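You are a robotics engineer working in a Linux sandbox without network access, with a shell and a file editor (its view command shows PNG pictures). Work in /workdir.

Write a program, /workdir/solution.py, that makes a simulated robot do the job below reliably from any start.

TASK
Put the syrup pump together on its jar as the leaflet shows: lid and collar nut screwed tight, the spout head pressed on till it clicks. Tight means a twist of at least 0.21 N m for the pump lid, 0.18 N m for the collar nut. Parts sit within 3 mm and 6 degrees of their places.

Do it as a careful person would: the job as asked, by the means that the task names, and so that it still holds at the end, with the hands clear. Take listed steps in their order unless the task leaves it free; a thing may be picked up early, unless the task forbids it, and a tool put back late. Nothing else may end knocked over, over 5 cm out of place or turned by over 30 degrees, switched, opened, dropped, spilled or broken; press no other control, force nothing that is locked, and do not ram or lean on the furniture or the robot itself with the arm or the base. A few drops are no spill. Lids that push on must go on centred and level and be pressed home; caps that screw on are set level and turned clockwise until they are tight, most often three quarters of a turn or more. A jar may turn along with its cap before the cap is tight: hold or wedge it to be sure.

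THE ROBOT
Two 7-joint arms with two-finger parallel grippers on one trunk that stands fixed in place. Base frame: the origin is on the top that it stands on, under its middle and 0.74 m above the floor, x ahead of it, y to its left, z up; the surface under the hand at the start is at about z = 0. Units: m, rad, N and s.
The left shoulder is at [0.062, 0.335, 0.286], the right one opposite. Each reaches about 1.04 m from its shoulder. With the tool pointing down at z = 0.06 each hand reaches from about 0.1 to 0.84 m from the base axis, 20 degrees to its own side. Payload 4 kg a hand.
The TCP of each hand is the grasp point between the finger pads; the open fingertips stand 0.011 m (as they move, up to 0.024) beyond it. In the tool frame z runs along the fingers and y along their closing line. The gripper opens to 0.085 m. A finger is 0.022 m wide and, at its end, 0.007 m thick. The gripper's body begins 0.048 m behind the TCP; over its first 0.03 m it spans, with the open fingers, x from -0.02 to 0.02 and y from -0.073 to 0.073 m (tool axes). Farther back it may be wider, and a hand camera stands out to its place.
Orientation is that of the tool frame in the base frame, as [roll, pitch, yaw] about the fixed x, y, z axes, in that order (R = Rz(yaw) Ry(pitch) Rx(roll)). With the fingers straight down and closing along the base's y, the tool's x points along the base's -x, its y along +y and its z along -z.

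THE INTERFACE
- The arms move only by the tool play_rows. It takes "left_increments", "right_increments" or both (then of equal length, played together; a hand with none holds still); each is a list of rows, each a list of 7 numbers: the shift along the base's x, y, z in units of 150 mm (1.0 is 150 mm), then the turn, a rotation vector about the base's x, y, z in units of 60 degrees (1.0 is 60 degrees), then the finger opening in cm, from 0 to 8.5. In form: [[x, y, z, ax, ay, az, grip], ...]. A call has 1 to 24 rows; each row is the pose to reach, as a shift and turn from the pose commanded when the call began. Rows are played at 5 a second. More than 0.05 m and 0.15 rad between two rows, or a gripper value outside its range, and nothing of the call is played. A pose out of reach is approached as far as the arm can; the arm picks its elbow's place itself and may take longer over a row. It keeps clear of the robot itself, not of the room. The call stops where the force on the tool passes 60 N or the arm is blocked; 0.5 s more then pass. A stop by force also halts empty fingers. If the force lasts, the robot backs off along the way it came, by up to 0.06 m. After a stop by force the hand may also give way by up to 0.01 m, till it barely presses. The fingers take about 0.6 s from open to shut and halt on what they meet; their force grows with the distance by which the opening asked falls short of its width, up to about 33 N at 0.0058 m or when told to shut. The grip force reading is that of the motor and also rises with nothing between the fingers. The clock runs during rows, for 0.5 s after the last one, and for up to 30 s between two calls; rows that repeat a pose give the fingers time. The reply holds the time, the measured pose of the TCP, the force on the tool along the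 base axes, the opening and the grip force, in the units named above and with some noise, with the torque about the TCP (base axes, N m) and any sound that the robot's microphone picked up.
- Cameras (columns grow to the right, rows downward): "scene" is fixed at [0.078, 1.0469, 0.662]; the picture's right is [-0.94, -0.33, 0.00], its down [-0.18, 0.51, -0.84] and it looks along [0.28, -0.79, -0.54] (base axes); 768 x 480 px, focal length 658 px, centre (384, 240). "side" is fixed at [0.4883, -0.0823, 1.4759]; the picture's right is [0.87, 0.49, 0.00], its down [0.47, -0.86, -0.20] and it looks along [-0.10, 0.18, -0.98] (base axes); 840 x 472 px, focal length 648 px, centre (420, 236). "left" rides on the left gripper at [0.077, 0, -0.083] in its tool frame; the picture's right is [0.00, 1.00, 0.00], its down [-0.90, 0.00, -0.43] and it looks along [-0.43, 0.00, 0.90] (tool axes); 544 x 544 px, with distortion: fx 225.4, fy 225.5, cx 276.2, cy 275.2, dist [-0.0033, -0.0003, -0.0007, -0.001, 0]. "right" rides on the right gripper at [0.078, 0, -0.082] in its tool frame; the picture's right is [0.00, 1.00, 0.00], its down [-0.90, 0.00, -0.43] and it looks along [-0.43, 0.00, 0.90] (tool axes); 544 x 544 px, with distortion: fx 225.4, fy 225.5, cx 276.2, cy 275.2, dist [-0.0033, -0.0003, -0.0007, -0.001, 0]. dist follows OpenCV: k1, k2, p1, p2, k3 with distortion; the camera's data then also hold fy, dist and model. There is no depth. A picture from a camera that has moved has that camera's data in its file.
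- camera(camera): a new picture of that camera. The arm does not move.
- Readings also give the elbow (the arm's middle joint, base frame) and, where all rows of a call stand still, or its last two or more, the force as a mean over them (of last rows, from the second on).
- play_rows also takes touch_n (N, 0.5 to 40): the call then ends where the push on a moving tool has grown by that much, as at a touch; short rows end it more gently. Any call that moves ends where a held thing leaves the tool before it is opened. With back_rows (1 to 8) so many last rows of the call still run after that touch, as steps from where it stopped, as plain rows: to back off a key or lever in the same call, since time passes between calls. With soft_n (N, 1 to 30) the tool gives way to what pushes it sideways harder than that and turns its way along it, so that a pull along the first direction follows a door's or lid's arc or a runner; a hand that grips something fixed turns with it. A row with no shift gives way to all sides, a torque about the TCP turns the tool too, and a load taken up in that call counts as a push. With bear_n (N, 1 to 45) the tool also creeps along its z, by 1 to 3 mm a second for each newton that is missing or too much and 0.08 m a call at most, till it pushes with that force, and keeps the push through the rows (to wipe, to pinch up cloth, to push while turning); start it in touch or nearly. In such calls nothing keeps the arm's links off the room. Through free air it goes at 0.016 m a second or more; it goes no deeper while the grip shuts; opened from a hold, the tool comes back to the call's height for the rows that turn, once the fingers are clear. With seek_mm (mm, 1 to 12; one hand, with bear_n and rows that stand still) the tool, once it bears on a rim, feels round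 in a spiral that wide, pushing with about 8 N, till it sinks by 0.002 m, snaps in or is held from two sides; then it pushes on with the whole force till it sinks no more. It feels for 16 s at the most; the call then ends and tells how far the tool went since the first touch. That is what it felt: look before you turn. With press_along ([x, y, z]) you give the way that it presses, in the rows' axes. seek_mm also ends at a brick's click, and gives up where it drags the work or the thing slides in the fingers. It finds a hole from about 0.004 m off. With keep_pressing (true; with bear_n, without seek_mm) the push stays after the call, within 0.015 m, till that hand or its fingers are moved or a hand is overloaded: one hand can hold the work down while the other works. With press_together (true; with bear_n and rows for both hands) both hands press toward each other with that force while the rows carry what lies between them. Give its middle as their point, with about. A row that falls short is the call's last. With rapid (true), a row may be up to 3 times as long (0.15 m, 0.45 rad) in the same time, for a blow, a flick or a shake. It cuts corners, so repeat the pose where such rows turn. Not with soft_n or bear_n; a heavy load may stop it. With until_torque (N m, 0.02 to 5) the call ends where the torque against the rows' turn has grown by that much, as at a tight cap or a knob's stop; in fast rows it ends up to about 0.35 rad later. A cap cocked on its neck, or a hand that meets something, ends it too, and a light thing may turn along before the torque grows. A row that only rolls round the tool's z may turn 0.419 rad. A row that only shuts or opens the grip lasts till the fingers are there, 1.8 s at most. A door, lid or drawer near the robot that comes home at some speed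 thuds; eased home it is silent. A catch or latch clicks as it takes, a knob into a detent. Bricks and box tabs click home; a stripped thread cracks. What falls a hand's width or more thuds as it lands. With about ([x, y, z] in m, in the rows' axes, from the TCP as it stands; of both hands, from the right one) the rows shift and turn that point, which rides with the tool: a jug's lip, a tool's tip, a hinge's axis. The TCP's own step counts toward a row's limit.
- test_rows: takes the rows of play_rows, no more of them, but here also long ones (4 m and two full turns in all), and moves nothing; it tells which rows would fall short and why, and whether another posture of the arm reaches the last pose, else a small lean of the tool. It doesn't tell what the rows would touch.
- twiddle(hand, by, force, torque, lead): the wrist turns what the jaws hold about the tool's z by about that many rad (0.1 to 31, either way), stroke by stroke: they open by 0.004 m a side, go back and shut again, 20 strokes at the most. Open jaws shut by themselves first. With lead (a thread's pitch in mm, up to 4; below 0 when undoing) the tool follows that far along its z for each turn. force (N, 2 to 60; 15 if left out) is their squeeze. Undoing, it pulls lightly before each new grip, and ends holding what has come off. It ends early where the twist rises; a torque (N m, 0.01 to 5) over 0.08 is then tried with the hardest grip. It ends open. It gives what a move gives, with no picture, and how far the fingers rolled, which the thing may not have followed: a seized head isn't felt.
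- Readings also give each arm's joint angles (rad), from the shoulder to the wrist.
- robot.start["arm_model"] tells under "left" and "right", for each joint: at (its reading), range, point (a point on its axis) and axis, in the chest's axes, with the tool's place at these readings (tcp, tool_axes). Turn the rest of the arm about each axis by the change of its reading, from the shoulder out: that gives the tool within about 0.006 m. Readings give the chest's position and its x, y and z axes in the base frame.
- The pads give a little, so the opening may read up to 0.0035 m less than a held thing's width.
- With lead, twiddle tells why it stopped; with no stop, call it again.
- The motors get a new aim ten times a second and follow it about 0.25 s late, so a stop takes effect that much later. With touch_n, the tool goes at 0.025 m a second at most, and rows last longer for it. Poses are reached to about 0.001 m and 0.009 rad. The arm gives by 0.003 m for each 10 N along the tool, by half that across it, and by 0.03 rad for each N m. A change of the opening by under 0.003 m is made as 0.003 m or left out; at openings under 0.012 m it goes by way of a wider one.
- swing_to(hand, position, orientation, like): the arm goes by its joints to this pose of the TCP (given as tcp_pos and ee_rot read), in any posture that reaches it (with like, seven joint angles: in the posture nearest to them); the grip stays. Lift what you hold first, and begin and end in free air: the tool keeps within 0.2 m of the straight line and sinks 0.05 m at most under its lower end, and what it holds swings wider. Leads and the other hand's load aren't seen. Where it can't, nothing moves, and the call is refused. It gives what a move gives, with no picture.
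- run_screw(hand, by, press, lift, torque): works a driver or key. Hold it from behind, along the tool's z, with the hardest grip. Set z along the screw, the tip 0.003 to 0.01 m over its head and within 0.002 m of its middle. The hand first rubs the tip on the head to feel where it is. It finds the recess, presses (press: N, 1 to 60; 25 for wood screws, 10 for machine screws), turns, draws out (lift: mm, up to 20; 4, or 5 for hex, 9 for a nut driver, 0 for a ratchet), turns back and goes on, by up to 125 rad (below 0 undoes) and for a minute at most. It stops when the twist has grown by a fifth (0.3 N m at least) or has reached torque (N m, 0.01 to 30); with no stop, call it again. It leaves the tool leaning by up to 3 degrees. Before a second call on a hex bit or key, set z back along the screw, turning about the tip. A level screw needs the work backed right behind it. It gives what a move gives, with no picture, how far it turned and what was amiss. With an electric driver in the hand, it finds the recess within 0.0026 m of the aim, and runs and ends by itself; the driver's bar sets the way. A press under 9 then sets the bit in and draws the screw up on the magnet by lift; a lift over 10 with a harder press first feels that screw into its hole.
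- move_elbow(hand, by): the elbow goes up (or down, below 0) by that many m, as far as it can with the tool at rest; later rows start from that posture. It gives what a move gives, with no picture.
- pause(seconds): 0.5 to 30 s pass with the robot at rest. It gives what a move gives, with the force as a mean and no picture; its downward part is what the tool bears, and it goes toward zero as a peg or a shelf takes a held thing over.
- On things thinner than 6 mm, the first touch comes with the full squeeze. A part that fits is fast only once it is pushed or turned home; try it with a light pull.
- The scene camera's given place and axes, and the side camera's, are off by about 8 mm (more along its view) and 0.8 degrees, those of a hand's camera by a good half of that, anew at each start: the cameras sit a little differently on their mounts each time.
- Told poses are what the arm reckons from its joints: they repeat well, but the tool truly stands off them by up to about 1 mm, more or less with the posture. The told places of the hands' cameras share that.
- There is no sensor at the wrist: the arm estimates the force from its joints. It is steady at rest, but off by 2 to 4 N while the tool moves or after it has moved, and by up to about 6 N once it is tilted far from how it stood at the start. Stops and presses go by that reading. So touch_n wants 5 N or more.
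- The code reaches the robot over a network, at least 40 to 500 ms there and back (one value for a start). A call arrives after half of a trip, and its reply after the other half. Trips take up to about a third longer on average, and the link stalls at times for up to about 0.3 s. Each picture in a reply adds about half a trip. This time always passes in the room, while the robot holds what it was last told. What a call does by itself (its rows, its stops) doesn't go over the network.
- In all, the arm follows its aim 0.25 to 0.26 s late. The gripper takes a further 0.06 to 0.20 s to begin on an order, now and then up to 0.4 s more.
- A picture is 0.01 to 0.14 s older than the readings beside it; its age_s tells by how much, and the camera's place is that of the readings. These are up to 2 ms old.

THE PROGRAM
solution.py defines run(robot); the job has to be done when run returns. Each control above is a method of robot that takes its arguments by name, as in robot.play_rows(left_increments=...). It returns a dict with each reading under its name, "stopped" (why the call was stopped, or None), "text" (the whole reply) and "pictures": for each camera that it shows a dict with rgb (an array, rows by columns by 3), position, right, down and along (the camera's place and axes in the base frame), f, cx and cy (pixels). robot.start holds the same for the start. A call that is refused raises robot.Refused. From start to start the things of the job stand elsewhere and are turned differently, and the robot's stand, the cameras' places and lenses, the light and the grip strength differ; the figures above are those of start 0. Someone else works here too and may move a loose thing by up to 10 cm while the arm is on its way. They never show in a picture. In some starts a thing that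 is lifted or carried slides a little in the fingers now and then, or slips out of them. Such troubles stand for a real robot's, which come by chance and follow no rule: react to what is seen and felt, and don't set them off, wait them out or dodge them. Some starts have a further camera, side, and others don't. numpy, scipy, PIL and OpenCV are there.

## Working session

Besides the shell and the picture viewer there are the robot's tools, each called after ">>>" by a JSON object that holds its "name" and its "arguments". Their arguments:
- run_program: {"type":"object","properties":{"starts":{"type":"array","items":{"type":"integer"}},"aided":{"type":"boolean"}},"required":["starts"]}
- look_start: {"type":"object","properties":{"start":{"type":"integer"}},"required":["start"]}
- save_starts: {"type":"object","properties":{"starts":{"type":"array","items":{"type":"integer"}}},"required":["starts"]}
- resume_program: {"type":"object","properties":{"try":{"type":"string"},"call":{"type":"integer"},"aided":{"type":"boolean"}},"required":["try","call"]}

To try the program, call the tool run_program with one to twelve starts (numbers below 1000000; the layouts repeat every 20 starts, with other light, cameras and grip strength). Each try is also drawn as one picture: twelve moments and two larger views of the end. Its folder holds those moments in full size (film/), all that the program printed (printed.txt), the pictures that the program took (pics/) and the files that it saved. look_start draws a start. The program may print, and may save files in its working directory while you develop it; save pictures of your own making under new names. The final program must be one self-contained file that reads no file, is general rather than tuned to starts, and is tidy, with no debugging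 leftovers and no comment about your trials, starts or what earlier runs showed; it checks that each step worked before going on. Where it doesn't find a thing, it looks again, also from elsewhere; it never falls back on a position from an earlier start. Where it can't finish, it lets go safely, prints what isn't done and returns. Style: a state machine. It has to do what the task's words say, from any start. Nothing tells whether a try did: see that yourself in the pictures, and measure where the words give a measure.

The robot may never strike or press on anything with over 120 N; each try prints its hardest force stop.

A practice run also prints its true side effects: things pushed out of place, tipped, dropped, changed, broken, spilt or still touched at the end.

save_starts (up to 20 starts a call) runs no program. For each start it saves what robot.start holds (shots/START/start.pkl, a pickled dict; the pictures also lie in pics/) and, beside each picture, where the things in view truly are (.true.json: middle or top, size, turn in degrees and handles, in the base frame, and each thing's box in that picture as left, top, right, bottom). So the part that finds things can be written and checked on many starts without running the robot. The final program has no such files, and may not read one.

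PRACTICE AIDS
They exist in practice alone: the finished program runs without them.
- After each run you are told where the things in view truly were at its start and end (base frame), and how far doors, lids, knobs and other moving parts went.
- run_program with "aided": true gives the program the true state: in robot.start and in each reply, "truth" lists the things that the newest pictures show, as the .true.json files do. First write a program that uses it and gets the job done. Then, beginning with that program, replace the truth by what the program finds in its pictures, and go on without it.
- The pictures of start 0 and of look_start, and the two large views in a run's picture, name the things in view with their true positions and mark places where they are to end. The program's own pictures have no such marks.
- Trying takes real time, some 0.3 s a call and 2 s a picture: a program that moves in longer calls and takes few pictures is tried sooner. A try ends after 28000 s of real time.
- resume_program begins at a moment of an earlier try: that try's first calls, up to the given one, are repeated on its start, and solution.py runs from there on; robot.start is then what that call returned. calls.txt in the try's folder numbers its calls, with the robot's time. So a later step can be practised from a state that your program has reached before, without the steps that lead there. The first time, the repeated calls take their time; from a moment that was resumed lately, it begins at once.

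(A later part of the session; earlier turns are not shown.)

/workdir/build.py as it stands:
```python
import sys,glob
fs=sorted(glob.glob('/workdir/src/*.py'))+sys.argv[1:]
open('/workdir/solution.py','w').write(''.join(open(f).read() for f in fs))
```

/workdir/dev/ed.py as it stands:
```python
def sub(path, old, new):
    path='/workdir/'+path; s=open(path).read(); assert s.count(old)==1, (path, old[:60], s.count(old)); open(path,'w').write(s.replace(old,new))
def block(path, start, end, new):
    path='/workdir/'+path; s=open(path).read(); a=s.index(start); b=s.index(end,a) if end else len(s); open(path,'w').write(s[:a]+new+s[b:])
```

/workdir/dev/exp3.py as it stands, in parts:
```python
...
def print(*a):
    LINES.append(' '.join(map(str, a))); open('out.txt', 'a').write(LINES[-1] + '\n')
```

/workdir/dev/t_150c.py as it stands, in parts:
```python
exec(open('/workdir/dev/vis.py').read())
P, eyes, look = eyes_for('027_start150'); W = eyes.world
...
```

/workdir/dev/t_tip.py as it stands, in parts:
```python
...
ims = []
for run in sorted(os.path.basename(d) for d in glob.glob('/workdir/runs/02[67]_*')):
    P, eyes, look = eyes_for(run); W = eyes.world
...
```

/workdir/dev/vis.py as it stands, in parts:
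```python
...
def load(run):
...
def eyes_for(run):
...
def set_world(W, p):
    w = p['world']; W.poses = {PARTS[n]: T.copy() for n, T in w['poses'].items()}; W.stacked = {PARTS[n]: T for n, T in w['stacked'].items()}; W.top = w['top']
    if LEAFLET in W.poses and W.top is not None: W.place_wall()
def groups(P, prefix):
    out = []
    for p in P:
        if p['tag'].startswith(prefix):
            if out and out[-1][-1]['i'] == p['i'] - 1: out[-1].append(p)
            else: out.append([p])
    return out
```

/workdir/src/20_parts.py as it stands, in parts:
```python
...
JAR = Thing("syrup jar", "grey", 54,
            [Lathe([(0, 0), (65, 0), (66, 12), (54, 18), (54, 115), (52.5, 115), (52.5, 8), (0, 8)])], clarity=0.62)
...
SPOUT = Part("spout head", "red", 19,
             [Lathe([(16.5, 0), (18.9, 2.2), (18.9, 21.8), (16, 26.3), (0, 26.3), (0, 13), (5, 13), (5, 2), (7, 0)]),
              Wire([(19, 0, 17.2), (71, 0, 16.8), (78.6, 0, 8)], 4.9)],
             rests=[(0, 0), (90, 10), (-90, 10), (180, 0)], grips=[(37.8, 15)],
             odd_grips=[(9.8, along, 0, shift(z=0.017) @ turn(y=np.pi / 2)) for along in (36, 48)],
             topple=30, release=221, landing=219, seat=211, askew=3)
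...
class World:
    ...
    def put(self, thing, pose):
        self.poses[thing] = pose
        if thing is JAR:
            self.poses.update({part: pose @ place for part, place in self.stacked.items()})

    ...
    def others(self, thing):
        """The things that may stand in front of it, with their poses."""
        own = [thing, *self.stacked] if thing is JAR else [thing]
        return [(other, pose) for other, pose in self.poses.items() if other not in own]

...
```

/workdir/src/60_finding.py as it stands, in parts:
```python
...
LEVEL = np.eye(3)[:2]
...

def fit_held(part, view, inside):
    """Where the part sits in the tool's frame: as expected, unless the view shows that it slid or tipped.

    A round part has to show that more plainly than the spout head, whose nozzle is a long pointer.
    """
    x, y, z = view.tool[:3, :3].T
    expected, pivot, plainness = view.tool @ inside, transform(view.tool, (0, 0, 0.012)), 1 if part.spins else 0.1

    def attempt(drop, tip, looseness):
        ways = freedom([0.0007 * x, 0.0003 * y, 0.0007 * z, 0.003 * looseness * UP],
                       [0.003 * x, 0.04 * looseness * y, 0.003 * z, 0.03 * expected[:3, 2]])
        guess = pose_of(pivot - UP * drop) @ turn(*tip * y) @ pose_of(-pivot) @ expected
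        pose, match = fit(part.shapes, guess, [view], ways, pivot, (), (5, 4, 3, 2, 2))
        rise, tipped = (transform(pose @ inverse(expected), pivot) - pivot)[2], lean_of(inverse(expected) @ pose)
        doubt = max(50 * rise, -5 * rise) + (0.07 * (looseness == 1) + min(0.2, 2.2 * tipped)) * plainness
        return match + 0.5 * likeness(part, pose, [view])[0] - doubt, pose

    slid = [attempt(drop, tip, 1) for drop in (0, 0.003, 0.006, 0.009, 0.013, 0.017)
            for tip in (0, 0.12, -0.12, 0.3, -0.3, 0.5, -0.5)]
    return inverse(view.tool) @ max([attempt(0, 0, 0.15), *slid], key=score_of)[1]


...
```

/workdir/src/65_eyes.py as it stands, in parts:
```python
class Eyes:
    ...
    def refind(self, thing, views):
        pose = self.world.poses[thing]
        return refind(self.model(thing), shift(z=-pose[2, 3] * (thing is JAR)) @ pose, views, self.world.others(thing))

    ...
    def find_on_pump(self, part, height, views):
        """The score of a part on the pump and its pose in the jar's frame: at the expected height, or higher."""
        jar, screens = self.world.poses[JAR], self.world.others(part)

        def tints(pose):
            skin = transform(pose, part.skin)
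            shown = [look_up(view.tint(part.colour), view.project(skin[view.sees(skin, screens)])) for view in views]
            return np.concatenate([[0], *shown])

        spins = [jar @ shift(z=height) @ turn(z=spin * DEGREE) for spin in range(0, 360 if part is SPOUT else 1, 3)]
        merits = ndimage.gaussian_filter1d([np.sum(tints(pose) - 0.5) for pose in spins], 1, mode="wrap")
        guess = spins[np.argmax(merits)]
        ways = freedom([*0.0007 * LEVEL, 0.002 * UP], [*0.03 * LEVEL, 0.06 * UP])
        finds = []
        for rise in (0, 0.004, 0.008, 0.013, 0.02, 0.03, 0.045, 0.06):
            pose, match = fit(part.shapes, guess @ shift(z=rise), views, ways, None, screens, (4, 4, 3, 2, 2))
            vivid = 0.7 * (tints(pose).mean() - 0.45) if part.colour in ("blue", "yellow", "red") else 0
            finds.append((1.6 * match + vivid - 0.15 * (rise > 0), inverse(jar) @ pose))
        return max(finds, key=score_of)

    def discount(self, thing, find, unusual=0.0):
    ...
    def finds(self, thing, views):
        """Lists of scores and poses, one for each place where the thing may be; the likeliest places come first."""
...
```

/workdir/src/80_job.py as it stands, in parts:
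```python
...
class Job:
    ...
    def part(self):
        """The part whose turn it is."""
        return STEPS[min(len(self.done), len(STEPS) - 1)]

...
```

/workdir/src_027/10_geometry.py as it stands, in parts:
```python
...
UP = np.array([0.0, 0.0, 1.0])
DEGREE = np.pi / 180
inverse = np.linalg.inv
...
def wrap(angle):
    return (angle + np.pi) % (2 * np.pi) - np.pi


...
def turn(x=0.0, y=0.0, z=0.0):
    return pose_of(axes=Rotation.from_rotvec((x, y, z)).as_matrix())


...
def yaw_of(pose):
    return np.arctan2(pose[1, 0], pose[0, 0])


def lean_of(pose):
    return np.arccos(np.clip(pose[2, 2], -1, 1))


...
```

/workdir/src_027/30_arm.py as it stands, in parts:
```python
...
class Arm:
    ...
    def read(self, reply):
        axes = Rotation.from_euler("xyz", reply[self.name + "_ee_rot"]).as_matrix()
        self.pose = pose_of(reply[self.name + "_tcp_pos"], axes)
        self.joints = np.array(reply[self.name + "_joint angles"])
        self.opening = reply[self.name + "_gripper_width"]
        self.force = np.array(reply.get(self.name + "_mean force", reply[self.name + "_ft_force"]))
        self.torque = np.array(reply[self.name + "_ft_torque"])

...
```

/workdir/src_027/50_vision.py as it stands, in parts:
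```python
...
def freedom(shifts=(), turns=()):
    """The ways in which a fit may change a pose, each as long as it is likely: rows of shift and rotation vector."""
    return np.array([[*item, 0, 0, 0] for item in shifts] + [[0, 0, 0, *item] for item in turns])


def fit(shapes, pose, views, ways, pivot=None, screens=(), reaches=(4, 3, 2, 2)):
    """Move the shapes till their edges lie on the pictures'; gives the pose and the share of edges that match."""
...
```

>>> {"name": "resume_program", "arguments": {"try": "027_start150", "call": 172, "aided": true}}

```text
start 150: the program ran to its end; ended at 684 s after 131 calls; force stops 0; side effects: none; picture: runs/028_start150/film.png
truly, at the start (base frame, m): syrup jar middle [0.352, 0.223, 0.058], turned 91.0 degrees; pump barrel middle [0.146, -0.002, 0.014], turned -89.0 degrees; valve ball middle [0.343, -0.238, 0.007], turned 65.0 degrees; pump spring middle [0.18, 0.115, 0.023], turned -78.0 degrees; pump plunger middle [0.309, -0.031, 0.054], turned -105.0 degrees; guide bush middle [0.539, 0.086, 0.013], turned 104.0 degrees; portion ring middle [0.27, -0.157, 0.008], turned -136.0 degrees; pump lid middle [0.347, 0.384, 0.022], turned 83.0 degrees; collar nut middle [0.194, 0.225, 0.014], turned 11.0 degrees; spout head middle [0.152, 0.451, 0.013], turned -132.0 degrees; leaflet middle [0.541, 0.367, 0.133], turned -90.0 degrees; drain rack middle [0.315, -0.007, 0.027], turned -105.0 degrees
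truly, at the end (base frame, m): syrup jar middle [0.352, 0.223, 0.058], turned 90.0 degrees; pump barrel middle [0.352, 0.223, 0.088], turned -8.0 degrees; valve ball middle [0.352, 0.223, 0.091], turned 161.0 degrees; pump spring middle [0.352, 0.223, 0.109], turned -38.0 degrees; pump plunger middle [0.309, -0.031, 0.054], turned -105.0 degrees; guide bush middle [0.539, 0.086, 0.013], turned 104.0 degrees; portion ring middle [0.27, -0.157, 0.008], turned -136.0 degrees; pump lid middle [0.352, 0.223, 0.127], turned -116.0 degrees; collar nut middle [0.194, 0.225, 0.014], turned 11.0 degrees; spout head middle [0.152, 0.451, 0.013], turned -132.0 degrees
not done: pump plunger, guide bush, collar nut, portion ring, spout head
```

```bash
cd /workdir && grep -v "^       [a-z]" runs/028_start150/out.txt | cut -c1-150; grep "pump spring" runs/028_start150/out.txt | grep "^       pump" | cut -c1-150
```

```text
#0 t=341 survey pump spring
      top [-15. -49.  73.  76.] walls [(array([1., 0., 0.]), np.float64(0.7200000000000006))]
#25 t=385 search pump spring
      top [-15. -49.  73.  76.] walls [(array([1., 0., 0.]), np.float64(0.7200000000000006))]
      top [-15. -49.  73.  76.] walls [(array([1., 0., 0.]), np.float64(0.7200000000000006))]
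#75 t=540 choose pump spring
#75 t=540 search pump spring
      top [-15. -49.  73.  76.] walls [(array([1., 0., 0.]), np.float64(0.7200000000000006))]
#85 t=587 choose pump spring
      plan left pump spring cost 4.34 tilt 90 to lean 90 w 0.0202 final False cpu 1.4
#85 t=587 approach pump spring
      refind pump spring 0.81 err [ 0.3 -0.2 -0.1] 173.7deg
      refind pump spring 0.83 err [-0.  -0.7  0.6] 173.6deg
#92 t=616 grip pump spring
       #95 t=621.2 p=[0.277, 0.1751, 0.032] yaw=-2.63 q7=0.771 F=[-0.6, 0.9, 0.4] T=[-0.2, -0.45, 0.05] w=0.0204 g=40.0
#95 t=621 lift pump spring
#96 t=622 set_down pump spring
      lower #101 t=632.1 p=[0.4791, -0.0803, 0.0273] yaw=-2.62 q7=1.785 F=[-1.1, 0.2, 5.9] T=[-0.05, -0.32, 0.02] w=0.0204 g=39.9 foot 11.2 err [-0.6 
#104 t=636 choose pump spring
      plan left pump spring cost 5.11 tilt 75 to lean 0 w 0.0202 final True cpu 0.8
#104 t=636 approach pump spring
      refind pump spring 0.97 err [ 0.8 -0.9  0. ] 179.9deg
      refind pump spring 0.99 err [ 1.6 -0.3  1.6] 178.6deg
#110 t=648 grip pump spring
       #113 t=653.4 p=[0.4957, -0.0676, 0.0308] yaw=0.522 q7=-0.759 F=[0.6, -1.1, 1.5] T=[0.16, -0.14, -0.03] w=0.0204 g=39.1
#113 t=653 lift pump spring
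#114 t=654 align pump spring
      refind syrup jar 0.95 err [ 0.8 -0.2 -0.5] 0.0deg
#120 t=668 insert pump spring
      lower #121 t=670.9 p=[0.3456, 0.2056, 0.1741] yaw=1.187 q7=-2.529 F=[-0.6, 4.9, -0.5] T=[-0.05, -0.15, -0.46] w=0.0204 g=39.8 foot 133.1 err [ 0
#121 t=671 release pump spring
#124 t=675 check pump spring
#124 t=675 check_bore pump spring
      refind syrup jar 1.21 err [ 0.8  0.7 -0.6] 0.0deg
      bore 0.28
#127 t=679 finish pump plunger
not done: pump plunger, guide bush, collar nut, portion ring, spout head
       pump spring MISSING no truth
       pump spring MISSING no truth
       pump spring MISSING no truth
       pump spring [264.6 170.9  10.2] err [ 1.4 -0.1  0.4] 172.4deg
```

>>> {"name": "resume_program", "arguments": {"try": "027_start152", "call": 617, "aided": true}}

```text
start 152: the program ran to its end; ended at 1243 s after 90 calls; force stops 0; side effects: none; picture: runs/029_start152/film.png
truly, at the start (base frame, m): syrup jar middle [0.448, -0.124, 0.058], turned 80.0 degrees; pump barrel middle [0.257, -0.122, 0.016], turned -2.0 degrees; valve ball middle [0.247, -0.03, 0.015], turned 36.0 degrees; pump spring middle [0.392, 0.19, 0.023], turned -53.0 degrees; pump plunger middle [0.225, -0.08, 0.054], turned -144.0 degrees; guide bush middle [0.621, -0.039, 0.013], turned -103.0 degrees; portion ring middle [0.517, 0.127, 0.008], turned 164.0 degrees; pump lid middle [0.736, -0.102, 0.022], turned 69.0 degrees; collar nut middle [0.421, 0.04, 0.014], turned -56.0 degrees; spout head middle [0.549, 0.219, 0.013], turned 13.0 degrees; leaflet middle [0.623, -0.339, 0.133], turned -177.0 degrees; drain rack middle [0.245, -0.065, 0.027], turned -144.0 degrees
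truly, at the end (base frame, m): syrup jar middle [0.448, -0.123, 0.058], turned 81.0 degrees; pump barrel middle [0.448, -0.122, 0.088], turned 53.0 degrees; valve ball middle [0.448, -0.122, 0.091], turned -105.0 degrees; pump plunger middle [0.448, -0.122, 0.177], turned -146.0 degrees; guide bush middle [0.448, -0.122, 0.162], turned -58.0 degrees; portion ring middle [0.448, -0.122, 0.182], turned 157.0 degrees; pump lid middle [0.448, -0.123, 0.127], turned -71.0 degrees; collar nut middle [0.448, -0.123, 0.15], turned -60.0 degrees; spout head middle [0.451, -0.09, 0.224], turned 84.0 degrees
check: the spout head is not in its place
check: the spout head is not in its place
the pump is put together
```

```bash
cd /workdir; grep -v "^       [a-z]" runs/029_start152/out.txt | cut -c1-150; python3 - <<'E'
import pickle
L = pickle.load(open('/workdir/runs/029_start152/log.pkl', 'rb')); last=None
for e in L:
    for t in e['reply'].get('truth', []) or []:
        if t['name'] == 'spout head':
            s = (t['centre'], t['yaw'], t['tilt'], t['foot_top_z'])
            if s != last: print(e['n'], e['tag'], s); last = s
E
```

```text
#0 t=1110 survey spout head
      top [-14. -48. 111.  40.] walls [(array([-0., -1., -0.]), np.float64(0.4700000000000227))]
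#17 t=1145 choose spout head
#17 t=1145 read_label spout head
      refind syrup jar 0.97 err [-0.5 -0.7 -0.3] 0.0deg
      label None true 81
      refind syrup jar 1.07 err [-1.3 -0.4 -0.5] 0.0deg
      label None true 81
      refind syrup jar 0.95 err [-0.4  0.  -0.5] 0.0deg
      label 440 true 81
      refind syrup jar 0.96 err [-0.8 -0.9 -0.3] 0.0deg
      label 441 true 81
#32 t=1178 choose spout head
#32 t=1178 check spout head
      refind syrup jar 1.07 err [-1.  -1.  -0.5] 0.0deg
      on pump spout head 1.14 off [0.6 0.3 0.3] lean 3.9 yaw -6.7 err [-0.  -0.8  3.3] 6.1deg
      refind syrup jar 1.10 err [-1.2 -0.8 -0.5] 0.0deg
      on pump spout head 1.13 off [0.3 0.3 0.7] lean 4.4 yaw -6.7 err [-0.2 -0.8  3.6] 6.1deg
      refind syrup jar 1.13 err [-1.2 -0.8 -0.6] 0.0deg
      on pump spout head 1.11 off [0.2 0.2 1. ] lean 4.7 yaw -6.8 err [-0.2 -0.9  3.9] 6.7deg
check: the spout head is not in its place
#44 t=1192 choose spout head
      plan right spout head cost 0.76 tilt 0 to lean -1 w 0.0378 final True cpu 0.1
#44 t=1192 approach spout head
      refind syrup jar 1.25 err [-1.6 -0.7 -0.5] 0.0deg
      refind syrup jar 1.23 err [-1.3 -0.7 -0.6] 0.0deg
#50 t=1200 grip spout head
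       #53 t=1204.2 p=[0.4477, -0.1217, 0.2387] yaw=-1.527 q7=-2.101 F=[-0.4, 1.3, 2.3] T=[-0.01, 0.13, 0.19] w=0.0376 g=42.6
#53 t=1204 press spout head
       #54 t=1205.2 p=[0.4475, -0.1241, 0.2387] yaw=-1.41 q7=-1.937 F=[-1.6, 0.6, 1.9] T=[-0.32, 0.0, 0.15] w=0.0376 g=42.3
#54 t=1205 release spout head
#57 t=1208 check spout head
      refind syrup jar 1.09 err [-1.4 -1.  -0.5] 0.0deg
      on pump spout head 1.32 off [ 1.4 -0.6  0.6] lean 1.2 yaw -3.1 err [-0.7 -0.8  1.6] 2.5deg
      refind syrup jar 1.11 err [-1.4 -0.8 -0.5] 0.0deg
      on pump spout head 1.30 off [ 1.2 -0.6  0.7] lean 1.3 yaw -3.1 err [-0.7 -0.8  1.7] 2.6deg
      refind syrup jar 1.13 err [-1.4 -0.8 -0.5] 0.0deg
      on pump spout head 1.23 off [ 1.2 -0.5  0.7] lean 1.3 yaw -3.1 err [-0.7 -0.8  1.8] 2.6deg
check: the spout head is not in its place
#68 t=1219 choose spout head
      plan right spout head cost 0.75 tilt 0 to lean -1 w 0.0378 final True cpu 0.1
#68 t=1219 approach spout head
      refind syrup jar 1.20 err [-1.6 -0.9 -0.5] 0.0deg
      refind syrup jar 1.21 err [-1.5 -0.8 -0.4] 0.0deg
#74 t=1227 grip spout head
       #77 t=1231.6 p=[0.4468, -0.1235, 0.2383] yaw=-1.491 q7=-2.026 F=[-1.0, 0.4, 1.8] T=[0.1, 0.15, 0.13] w=0.0372 g=42.1
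#77 t=1232 press spout head
       #78 t=1232.4 p=[0.4465, -0.124, 0.2382] yaw=-1.44 q7=-1.963 F=[-0.3, -1.0, 0.7] T=[0.04, 0.16, 0.13] w=0.0372 g=42.1
#78 t=1232 release spout head
#81 t=1235 check spout head
      refind syrup jar 1.09 err [-1.4 -0.8 -0.5] 0.0deg
      on pump spout head 1.31 off [ 1.4 -0.6  1. ] lean 0.2 yaw 1.5 err [-0.3 -0.6  1.1] 1.0deg
#86 t=1238 choose spout head
      plan right spout head cost 0.75 tilt 0 to lean -1 w 0.0378 final True cpu 0.0
#86 t=1238 finish spout head
the pump is put together
0  ([0.452, -0.09, 0.221], 81.0, 5, [0.203, 0.239])
27 read_label spout head ([0.456, -0.091, 0.221], 74.0, 5, [0.203, 0.239])
53 grip spout head ([0.457, -0.091, 0.221], 74.0, 5, [0.203, 0.239])
54 press spout head ([0.453, -0.091, 0.224], 81.0, 1, [0.21, 0.238])
56 release spout head ([0.453, -0.09, 0.223], 81.0, 2, [0.209, 0.238])
77 grip spout head ([0.452, -0.09, 0.223], 81.0, 2, [0.209, 0.238])
78 press spout head ([0.451, -0.09, 0.224], 84.0, 1, [0.211, 0.238])
80 release spout head ([0.451, -0.09, 0.224], 84.0, 1, [0.21, 0.238])
```

```bash
cd /workdir && export OMP_NUM_THREADS=1 && cat > dev/t_yaw.py <<'E'
exec(open('/workdir/dev/vis.py').read())
runs = sorted(os.path.basename(d) for d in glob.glob('/workdir/runs/02[67]_*'))
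for run in runs[int(sys.argv[1])::2]:
    P, eyes, look = eyes_for(run); W = eyes.world
    for g in groups(P, 'check spout'):
        views = []; t = [p['T']['spout head'] for p in g if 'spout head' in p['T']][-1]
        for p in g[:3]:
            set_world(W, p); views.append(look(p))
        W.put(JAR, eyes.refind(JAR, views)[1]); sc, place = eyes.find_on_pump(SPOUT, SPOUT.seat, views); pose = W.poses[JAR] @ place
        e = lambda T: round(wrap(yaw_of(T) - t['yaw'] * DEGREE) / DEGREE, 1)
        singles = [fit(SPOUT.shapes, pose, [v], freedom(0.002 * LEVEL, [0.06 * UP]), None, W.others(SPOUT), (6, 4, 3, 2, 2)) for v in views]
        print(run, 'joint', e(pose), 'singles', [(float(e(T)), round(float(m), 2)) for T, m in singles], 'lean %.1f true %d' % (lean_of(pose) / DEGREE, t['tilt']))
E
(python3 dev/t_yaw.py 0 > /tmp/a0.txt 2>&1 & python3 dev/t_yaw.py 1 > /tmp/a1.txt 2>&1; wait); cat /tmp/a0.txt /tmp/a1.txt; sed -n 1,200p src/30_arm.py | sed -n 130,220p
```

```text
026_start134 joint 0.3 singles [(0.3, 0.66)] lean 0.8 true 1
027_start148 joint 0.2 singles [(-0.2, 0.59), (0.2, 0.72), (-0.1, 0.61)] lean 0.9 true 1
027_start148 joint 0.4 singles [(0.7, 0.6), (0.3, 0.78)] lean 1.3 true 2
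027_start152 joint -1.5 singles [(-0.1, 0.47), (0.4, 0.6)] lean 0.9 true 5
027_start152 joint 0.4 singles [(-0.0, 0.47), (0.4, 0.67), (0.6, 0.56)] lean 4.3 true 5
027_start152 joint 0.3 singles [(-0.2, 0.46), (0.4, 0.66)] lean 3.8 true 5
027_start155 joint 0.5 singles [(0.5, 0.59), (0.5, 0.85), (0.6, 0.57)] lean 1.2 true 1
027_start155 joint -0.5 singles [(-0.5, 0.62), (-0.5, 0.86)] lean 1.0 true 0
027_start160 joint -0.5 singles [(-0.6, 0.51), (-0.5, 0.74)] lean 1.6 true 1
027_start162 joint 0.0 singles [(-0.1, 0.58), (-0.2, 0.79)] lean 0.8 true 1
026_start137 joint -0.5 singles [(-0.4, 0.59)] lean 1.1 true 2
027_start149 joint 0.0 singles [(-0.0, 0.56), (-0.0, 0.75)] lean 0.4 true 0
027_start151 joint -0.4 singles [(-0.4, 0.64), (-0.3, 0.83)] lean 0.6 true 1
027_start153 joint 0.0 singles [(0.1, 0.6), (-0.0, 0.82)] lean 1.5 true 2
027_start157 joint 0.4 singles [(-0.1, 0.56), (0.4, 0.8)] lean 1.0 true 1
027_start161 joint 0.1 singles [(0.2, 0.51), (0.1, 0.71), (0.2, 0.54)] lean 0.5 true 0
027_start161 joint -0.1 singles [(-0.3, 0.62), (-0.1, 0.79)] lean 0.6 true 0
027_start163 joint 0.0 singles [(0.1, 0.57), (0.1, 0.73)] lean 0.8 true 0

    def outline(self, joints):
        """Centres, for each posture, and radii of a few spheres that cover the arm; the last seven are the hand."""
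        poses, points, _ = self.forward(joints)
        centres, radii = self.link_spheres(points)
        shoulder = np.stack([points[:, 1], 0.8 * points[:, 1] + 0.2 * points[:, 3]], axis=1)
        return (np.concatenate([shoulder, centres, transform_all(poses, self.HAND[:, :3])], axis=1),
                np.r_[0.072, 0.058, radii, self.HAND[:, 3]])


class Rig:
    """The robot's controls, in terms of poses."""

    def __init__(self, robot):
        self.robot = robot
        self.arms = [Arm(name, robot.start) for name in ("left", "right")]

    def other(self, arm):
        return self.arms[arm is self.arms[0]]

    def call(self, control, **arguments):
        try:
            reply = getattr(self.robot, control)(**arguments)
        except self.robot.Refused as refusal:
            raise Setback(f"{control} was refused: {refusal}") from refusal
        if "left_tcp_pos" in reply:
            for arm in self.arms:
                arm.read(reply)
        return reply

    def special(self, control, arm, **arguments):
        """Use a control that steers the hand by itself."""
        reply = self.call(control, hand=arm.name, **arguments)
        arm.aim, arm.aim_readings = arm.pose, 0
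        return reply

    def play(self, arm, path, **options):
        """Play rows of poses; tells whether all were played, and gives the last reply."""
        for first in range(0, len(path), ROWS_PER_CALL):
            chunk = np.asarray(path[first:first + ROWS_PER_CALL])
            offset, rotation = gap(arm.aim, chunk)
            rows = np.column_stack([offset / 0.15, rotation / (60 * DEGREE), np.full(len(chunk), 100 * arm.order)])
            reply = self.call("play_rows", **{arm.name + "_increments": rows.tolist()}, **options)
            whole = not reply["stopped"] and not any(words in reply["text"] for words in ("out of reach", "would meet"))
            self.track_aim(arm, chunk[-1], whole, options)
            if not whole:
                break
        return whole, reply

    @staticmethod
    def track_aim(arm, told, whole, options):
        """Rows count from the commanded pose: follow it, and learn it better from the readings after free moves."""
        offset, rotation = gap(arm.aim, told)
        if not whole and "touch_n" in options:
            share = gap(arm.aim, arm.pose)[0] @ offset / (offset @ offset + 1e-12)
            arm.aim, arm.aim_readings = moved(arm.aim, share * offset, share * rotation), 0
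        elif not whole:
            arm.aim, arm.aim_readings = arm.pose, 0
        elif "bear_n" in options:
            arm.aim, arm.aim_readings = moved(told, UP * (arm.pose[2, 3] - told[2, 3] - GIVE * options["bear_n"])), 0
        elif (length(offset) > 0.004 or length(rotation) > 0.1) and length(arm.force) < 7:
            arm.aim_readings += 1
            arm.aim = moved(told, *np.divide(gap(told, arm.pose), arm.aim_readings))
        else:
            arm.aim = told

    def glide(self, arm, *goals, step=ROW_STEP, **options):
        """Move in straight lines through the goals."""
        path = []
        for start, goal in zip([arm.aim, *goals], goals):
            offset, rotation = gap(start, goal)
```

```bash
cd /workdir && export OMP_NUM_THREADS=1 && python3 - <<'E'
exec(open('dev/ed.py').read())
sub('src/65_eyes.py', '''            finds.append((1.6 * match + vivid - 0.15 * (rise > 0), inverse(jar) @ pose))
        return max(finds, key=score_of)
''', '''            finds.append((1.6 * match + vivid - 0.15 * (rise > 0), pose))
        score, pose = max(finds, key=score_of)
        return score, inverse(jar) @ (pose if part.spins else turned_as_seen(part, pose, views, screens))
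''')
sub('src/60_finding.py', '''def fit_held(part, view, inside):''', '''def turned_as_seen(thing, pose, views, screens):
    """The pose turned about its z as the clearest view alone shows it: views that disagree a little skew a turn."""
    ways = freedom(0.002 * LEVEL, [0.06 * UP])
    fits = [fit(thing.shapes, pose, [view], ways, None, screens, (6, 4, 3, 2, 2)) for view in views]
    return pose @ turn(z=yaw_of(inverse(pose) @ max(fits, key=lambda item: item[1])[0]))


def fit_held(part, view, inside):''')
E
sed -i 's/02\[67\]_\*/02[679]_*/' dev/t_yaw.py; (python3 dev/t_yaw.py 0 > /tmp/a0.txt 2>&1 & python3 dev/t_yaw.py 1 > /tmp/a1.txt 2>&1; wait); cat /tmp/a0.txt /tmp/a1.txt | cut -c1-110
(python3 dev/t_carry.py 3 8 > /tmp/a0.txt 2>&1 & python3 dev/t_carry.py 14 19 > /tmp/a1.txt 2>&1; wait); tail -n 4 /tmp/a0.txt /tmp/a1.txt | cut -c1-200; awk 'length>120' src/*.py
```

```text
026_start134 joint 0.3 singles [(0.3, 0.66)] lean 0.8 true 1
027_start148 joint 0.2 singles [(-0.2, 0.59), (0.2, 0.72), (-0.1, 0.61)] lean 0.9 true 1
027_start148 joint 0.3 singles [(0.7, 0.6), (0.3, 0.78)] lean 1.3 true 2
027_start152 joint 0.4 singles [(-0.1, 0.47), (0.4, 0.6)] lean 0.9 true 5
027_start152 joint 0.4 singles [(-0.0, 0.47), (0.4, 0.67), (0.6, 0.56)] lean 4.3 true 5
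027_start152 joint 0.4 singles [(-0.1, 0.46), (0.4, 0.66)] lean 3.8 true 5
027_start155 joint 0.5 singles [(0.5, 0.59), (0.5, 0.85), (0.6, 0.57)] lean 1.2 true 1
027_start155 joint -0.5 singles [(-0.5, 0.62), (-0.5, 0.86)] lean 1.0 true 0
027_start160 joint -0.5 singles [(-0.6, 0.5), (-0.5, 0.74)] lean 1.6 true 1
027_start162 joint -0.2 singles [(-0.1, 0.58), (-0.2, 0.79)] lean 0.8 true 1
029_start152 joint 0.3 singles [(-0.2, 0.42), (0.3, 0.66), (0.2, 0.55)] lean 4.4 true 5
029_start152 joint 0.1 singles [(0.0, 0.54), (0.1, 0.7), (0.0, 0.55)] lean 1.3 true 2
029_start152 joint -0.0 singles [(-0.1, 0.53), (-0.0, 0.72)] lean 0.3 true 1
026_start137 joint -0.4 singles [(-0.4, 0.59)] lean 1.1 true 2
027_start149 joint -0.0 singles [(-0.0, 0.55), (-0.0, 0.75)] lean 0.4 true 0
027_start151 joint -0.3 singles [(-0.4, 0.64), (-0.3, 0.83)] lean 0.6 true 1
027_start153 joint -0.0 singles [(0.1, 0.6), (-0.0, 0.82)] lean 1.5 true 2
027_start157 joint 0.4 singles [(-0.1, 0.56), (0.4, 0.8)] lean 1.0 true 1
027_start161 joint 0.1 singles [(0.2, 0.51), (0.1, 0.71), (0.2, 0.54)] lean 0.5 true 0
027_start161 joint -0.1 singles [(-0.3, 0.62), (-0.1, 0.79)] lean 0.6 true 0
027_start163 joint 0.1 singles [(0.1, 0.57), (0.1, 0.73)] lean 0.8 true 0
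==> /tmp/a0.txt <==
3 clock 581 cpu 48 rows 158 mean 0.103 sum 16.3 over .26: 0 lsw 0 (0.0005, 'insert valve ball') (0.0137, 'check_bore valve ball')
the pump is put together
8 clock 514 cpu 36 rows 127 mean 0.149 sum 19.0 over .26: 0 lsw 0 (0.0005, 'insert pump spring') (0.0538, 'approach pump barrel')
     align pump barrel (pump barrel) rows 35 max 0.21 mean 0.18 swing 0 dist 0.48 rot 2.12 q7 -0.6 -> 2.0 

==> /tmp/a1.txt <==
14 clock 495 cpu 37 rows 111 mean 0.129 sum 14.3 over .26: 0 lsw 0 (0.0006, 'insert valve ball') (0.0616, 'grip portion ring')
the pump is put together
19 clock 508 cpu 40 rows 113 mean 0.156 sum 17.6 over .26: 7 lsw 0 (0.001, 'grip portion ring') (0.0236, 'approach spout head')
     align spout head (spout head) rows 22 max 0.30 mean 0.23 swing 0 dist 0.37 rot 2.13 q7 1.8 -> 0.7 bear 1.0 q [ 1.3  0.9 -0.6  1.7  1.   0.7  1.8]
```

```bash
cd /workdir && export OMP_NUM_THREADS=1 && (NS=3 python3 dev/t_survey2.py 0 027 > /tmp/a0.txt 2>&1 & NS=3 python3 dev/t_survey2.py 1 027 > /tmp/a1.txt 2>&1; wait); cat /tmp/a0.txt /tmp/a1.txt | cut -c1-200
```

```text
start148 0 31 
start148 1 30 
start148 2 32 
start150 0 20 
start150 1 36 spri 0.46 MISSING(hunch 6)
start150 2 39 spri 0.51 MISSING(hunch 18)
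start152 0 33 bush 0.78
start152 1 19 bush 0.80
start152 2 26 
start155 0 32 ball 0.74
start155 1 24 
start155 2 9 
start160 0 26 spri 0.72
start160 1 29 bush 0.78 spri 0.74
start160 2 13 
start162 0 17 
start162 1 11 
start162 2 8 
start149 0 17 
start149 1 11 
start149 2 13 
start151 0 19 barr 0.94 BAD[ 6. -5.  4.  1.] lean 82 ball 1.13 BAD[105.  49.  -0.   0.] lean 0
start151 1 11 
start151 2 37 spri 0.51 MISSING(hunch 10)
start153 0 27 
start153 1 11 
start153 2 8 
start157 0 19 
start157 1 10 
start157 2 9 
start161 0 19 leaf 0.86 BAD[43. -5. -1.  0.] lean 0
start161 1 9 
start161 2 12 
start163 0 36 ball 0.75
start163 1 30 spri 0.49 MISSING(hunch 1)
start163 2 8 
```

```bash
cd /workdir && sed -n 1,18p runs/027_start151/out.txt | grep -E "ball|barrel"; sed -n 1,18p runs/027_start161/out.txt | grep -E "leaf"; python3 - <<'E'
import pickle
for run, names in (('151', ('valve ball', 'pump barrel')), ('161', ('leaflet',))):
    L = pickle.load(open(f'/workdir/runs/027_start{run}/log.pkl', 'rb')); last = {}
    for e in L[:60]:
        for t in e['reply'].get('truth', []) or []:
            if t['name'] in names and last.get(t['name']) != t['centre']: print(run, e['n'], e['tag'], t['name'], t['centre']); last[t['name']] = t['centre']
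E
python3 build.py; rm -rf src_030; cp -r src src_030; tail -3 solution.py
```

```text
       pump barrel [ 353.6 -184.1    9.6] err [ 5.6 -5.4  3.8] 3.6deg
       valve ball [ 351.3 -181.8   -0. ] err [105.3  49.2  -0. ] 0.0deg
       leaflet [ 708.1 -340.5   -0.9] err [43.1 -4.5 -1.4] 0.1deg
151 0  pump barrel [0.397, -0.227, 0.016]
151 0  valve ball [0.246, -0.231, 0.007]
161 0  leaflet [0.665, -0.336, 0.133]

def run(robot):
    Job(robot).run()
```

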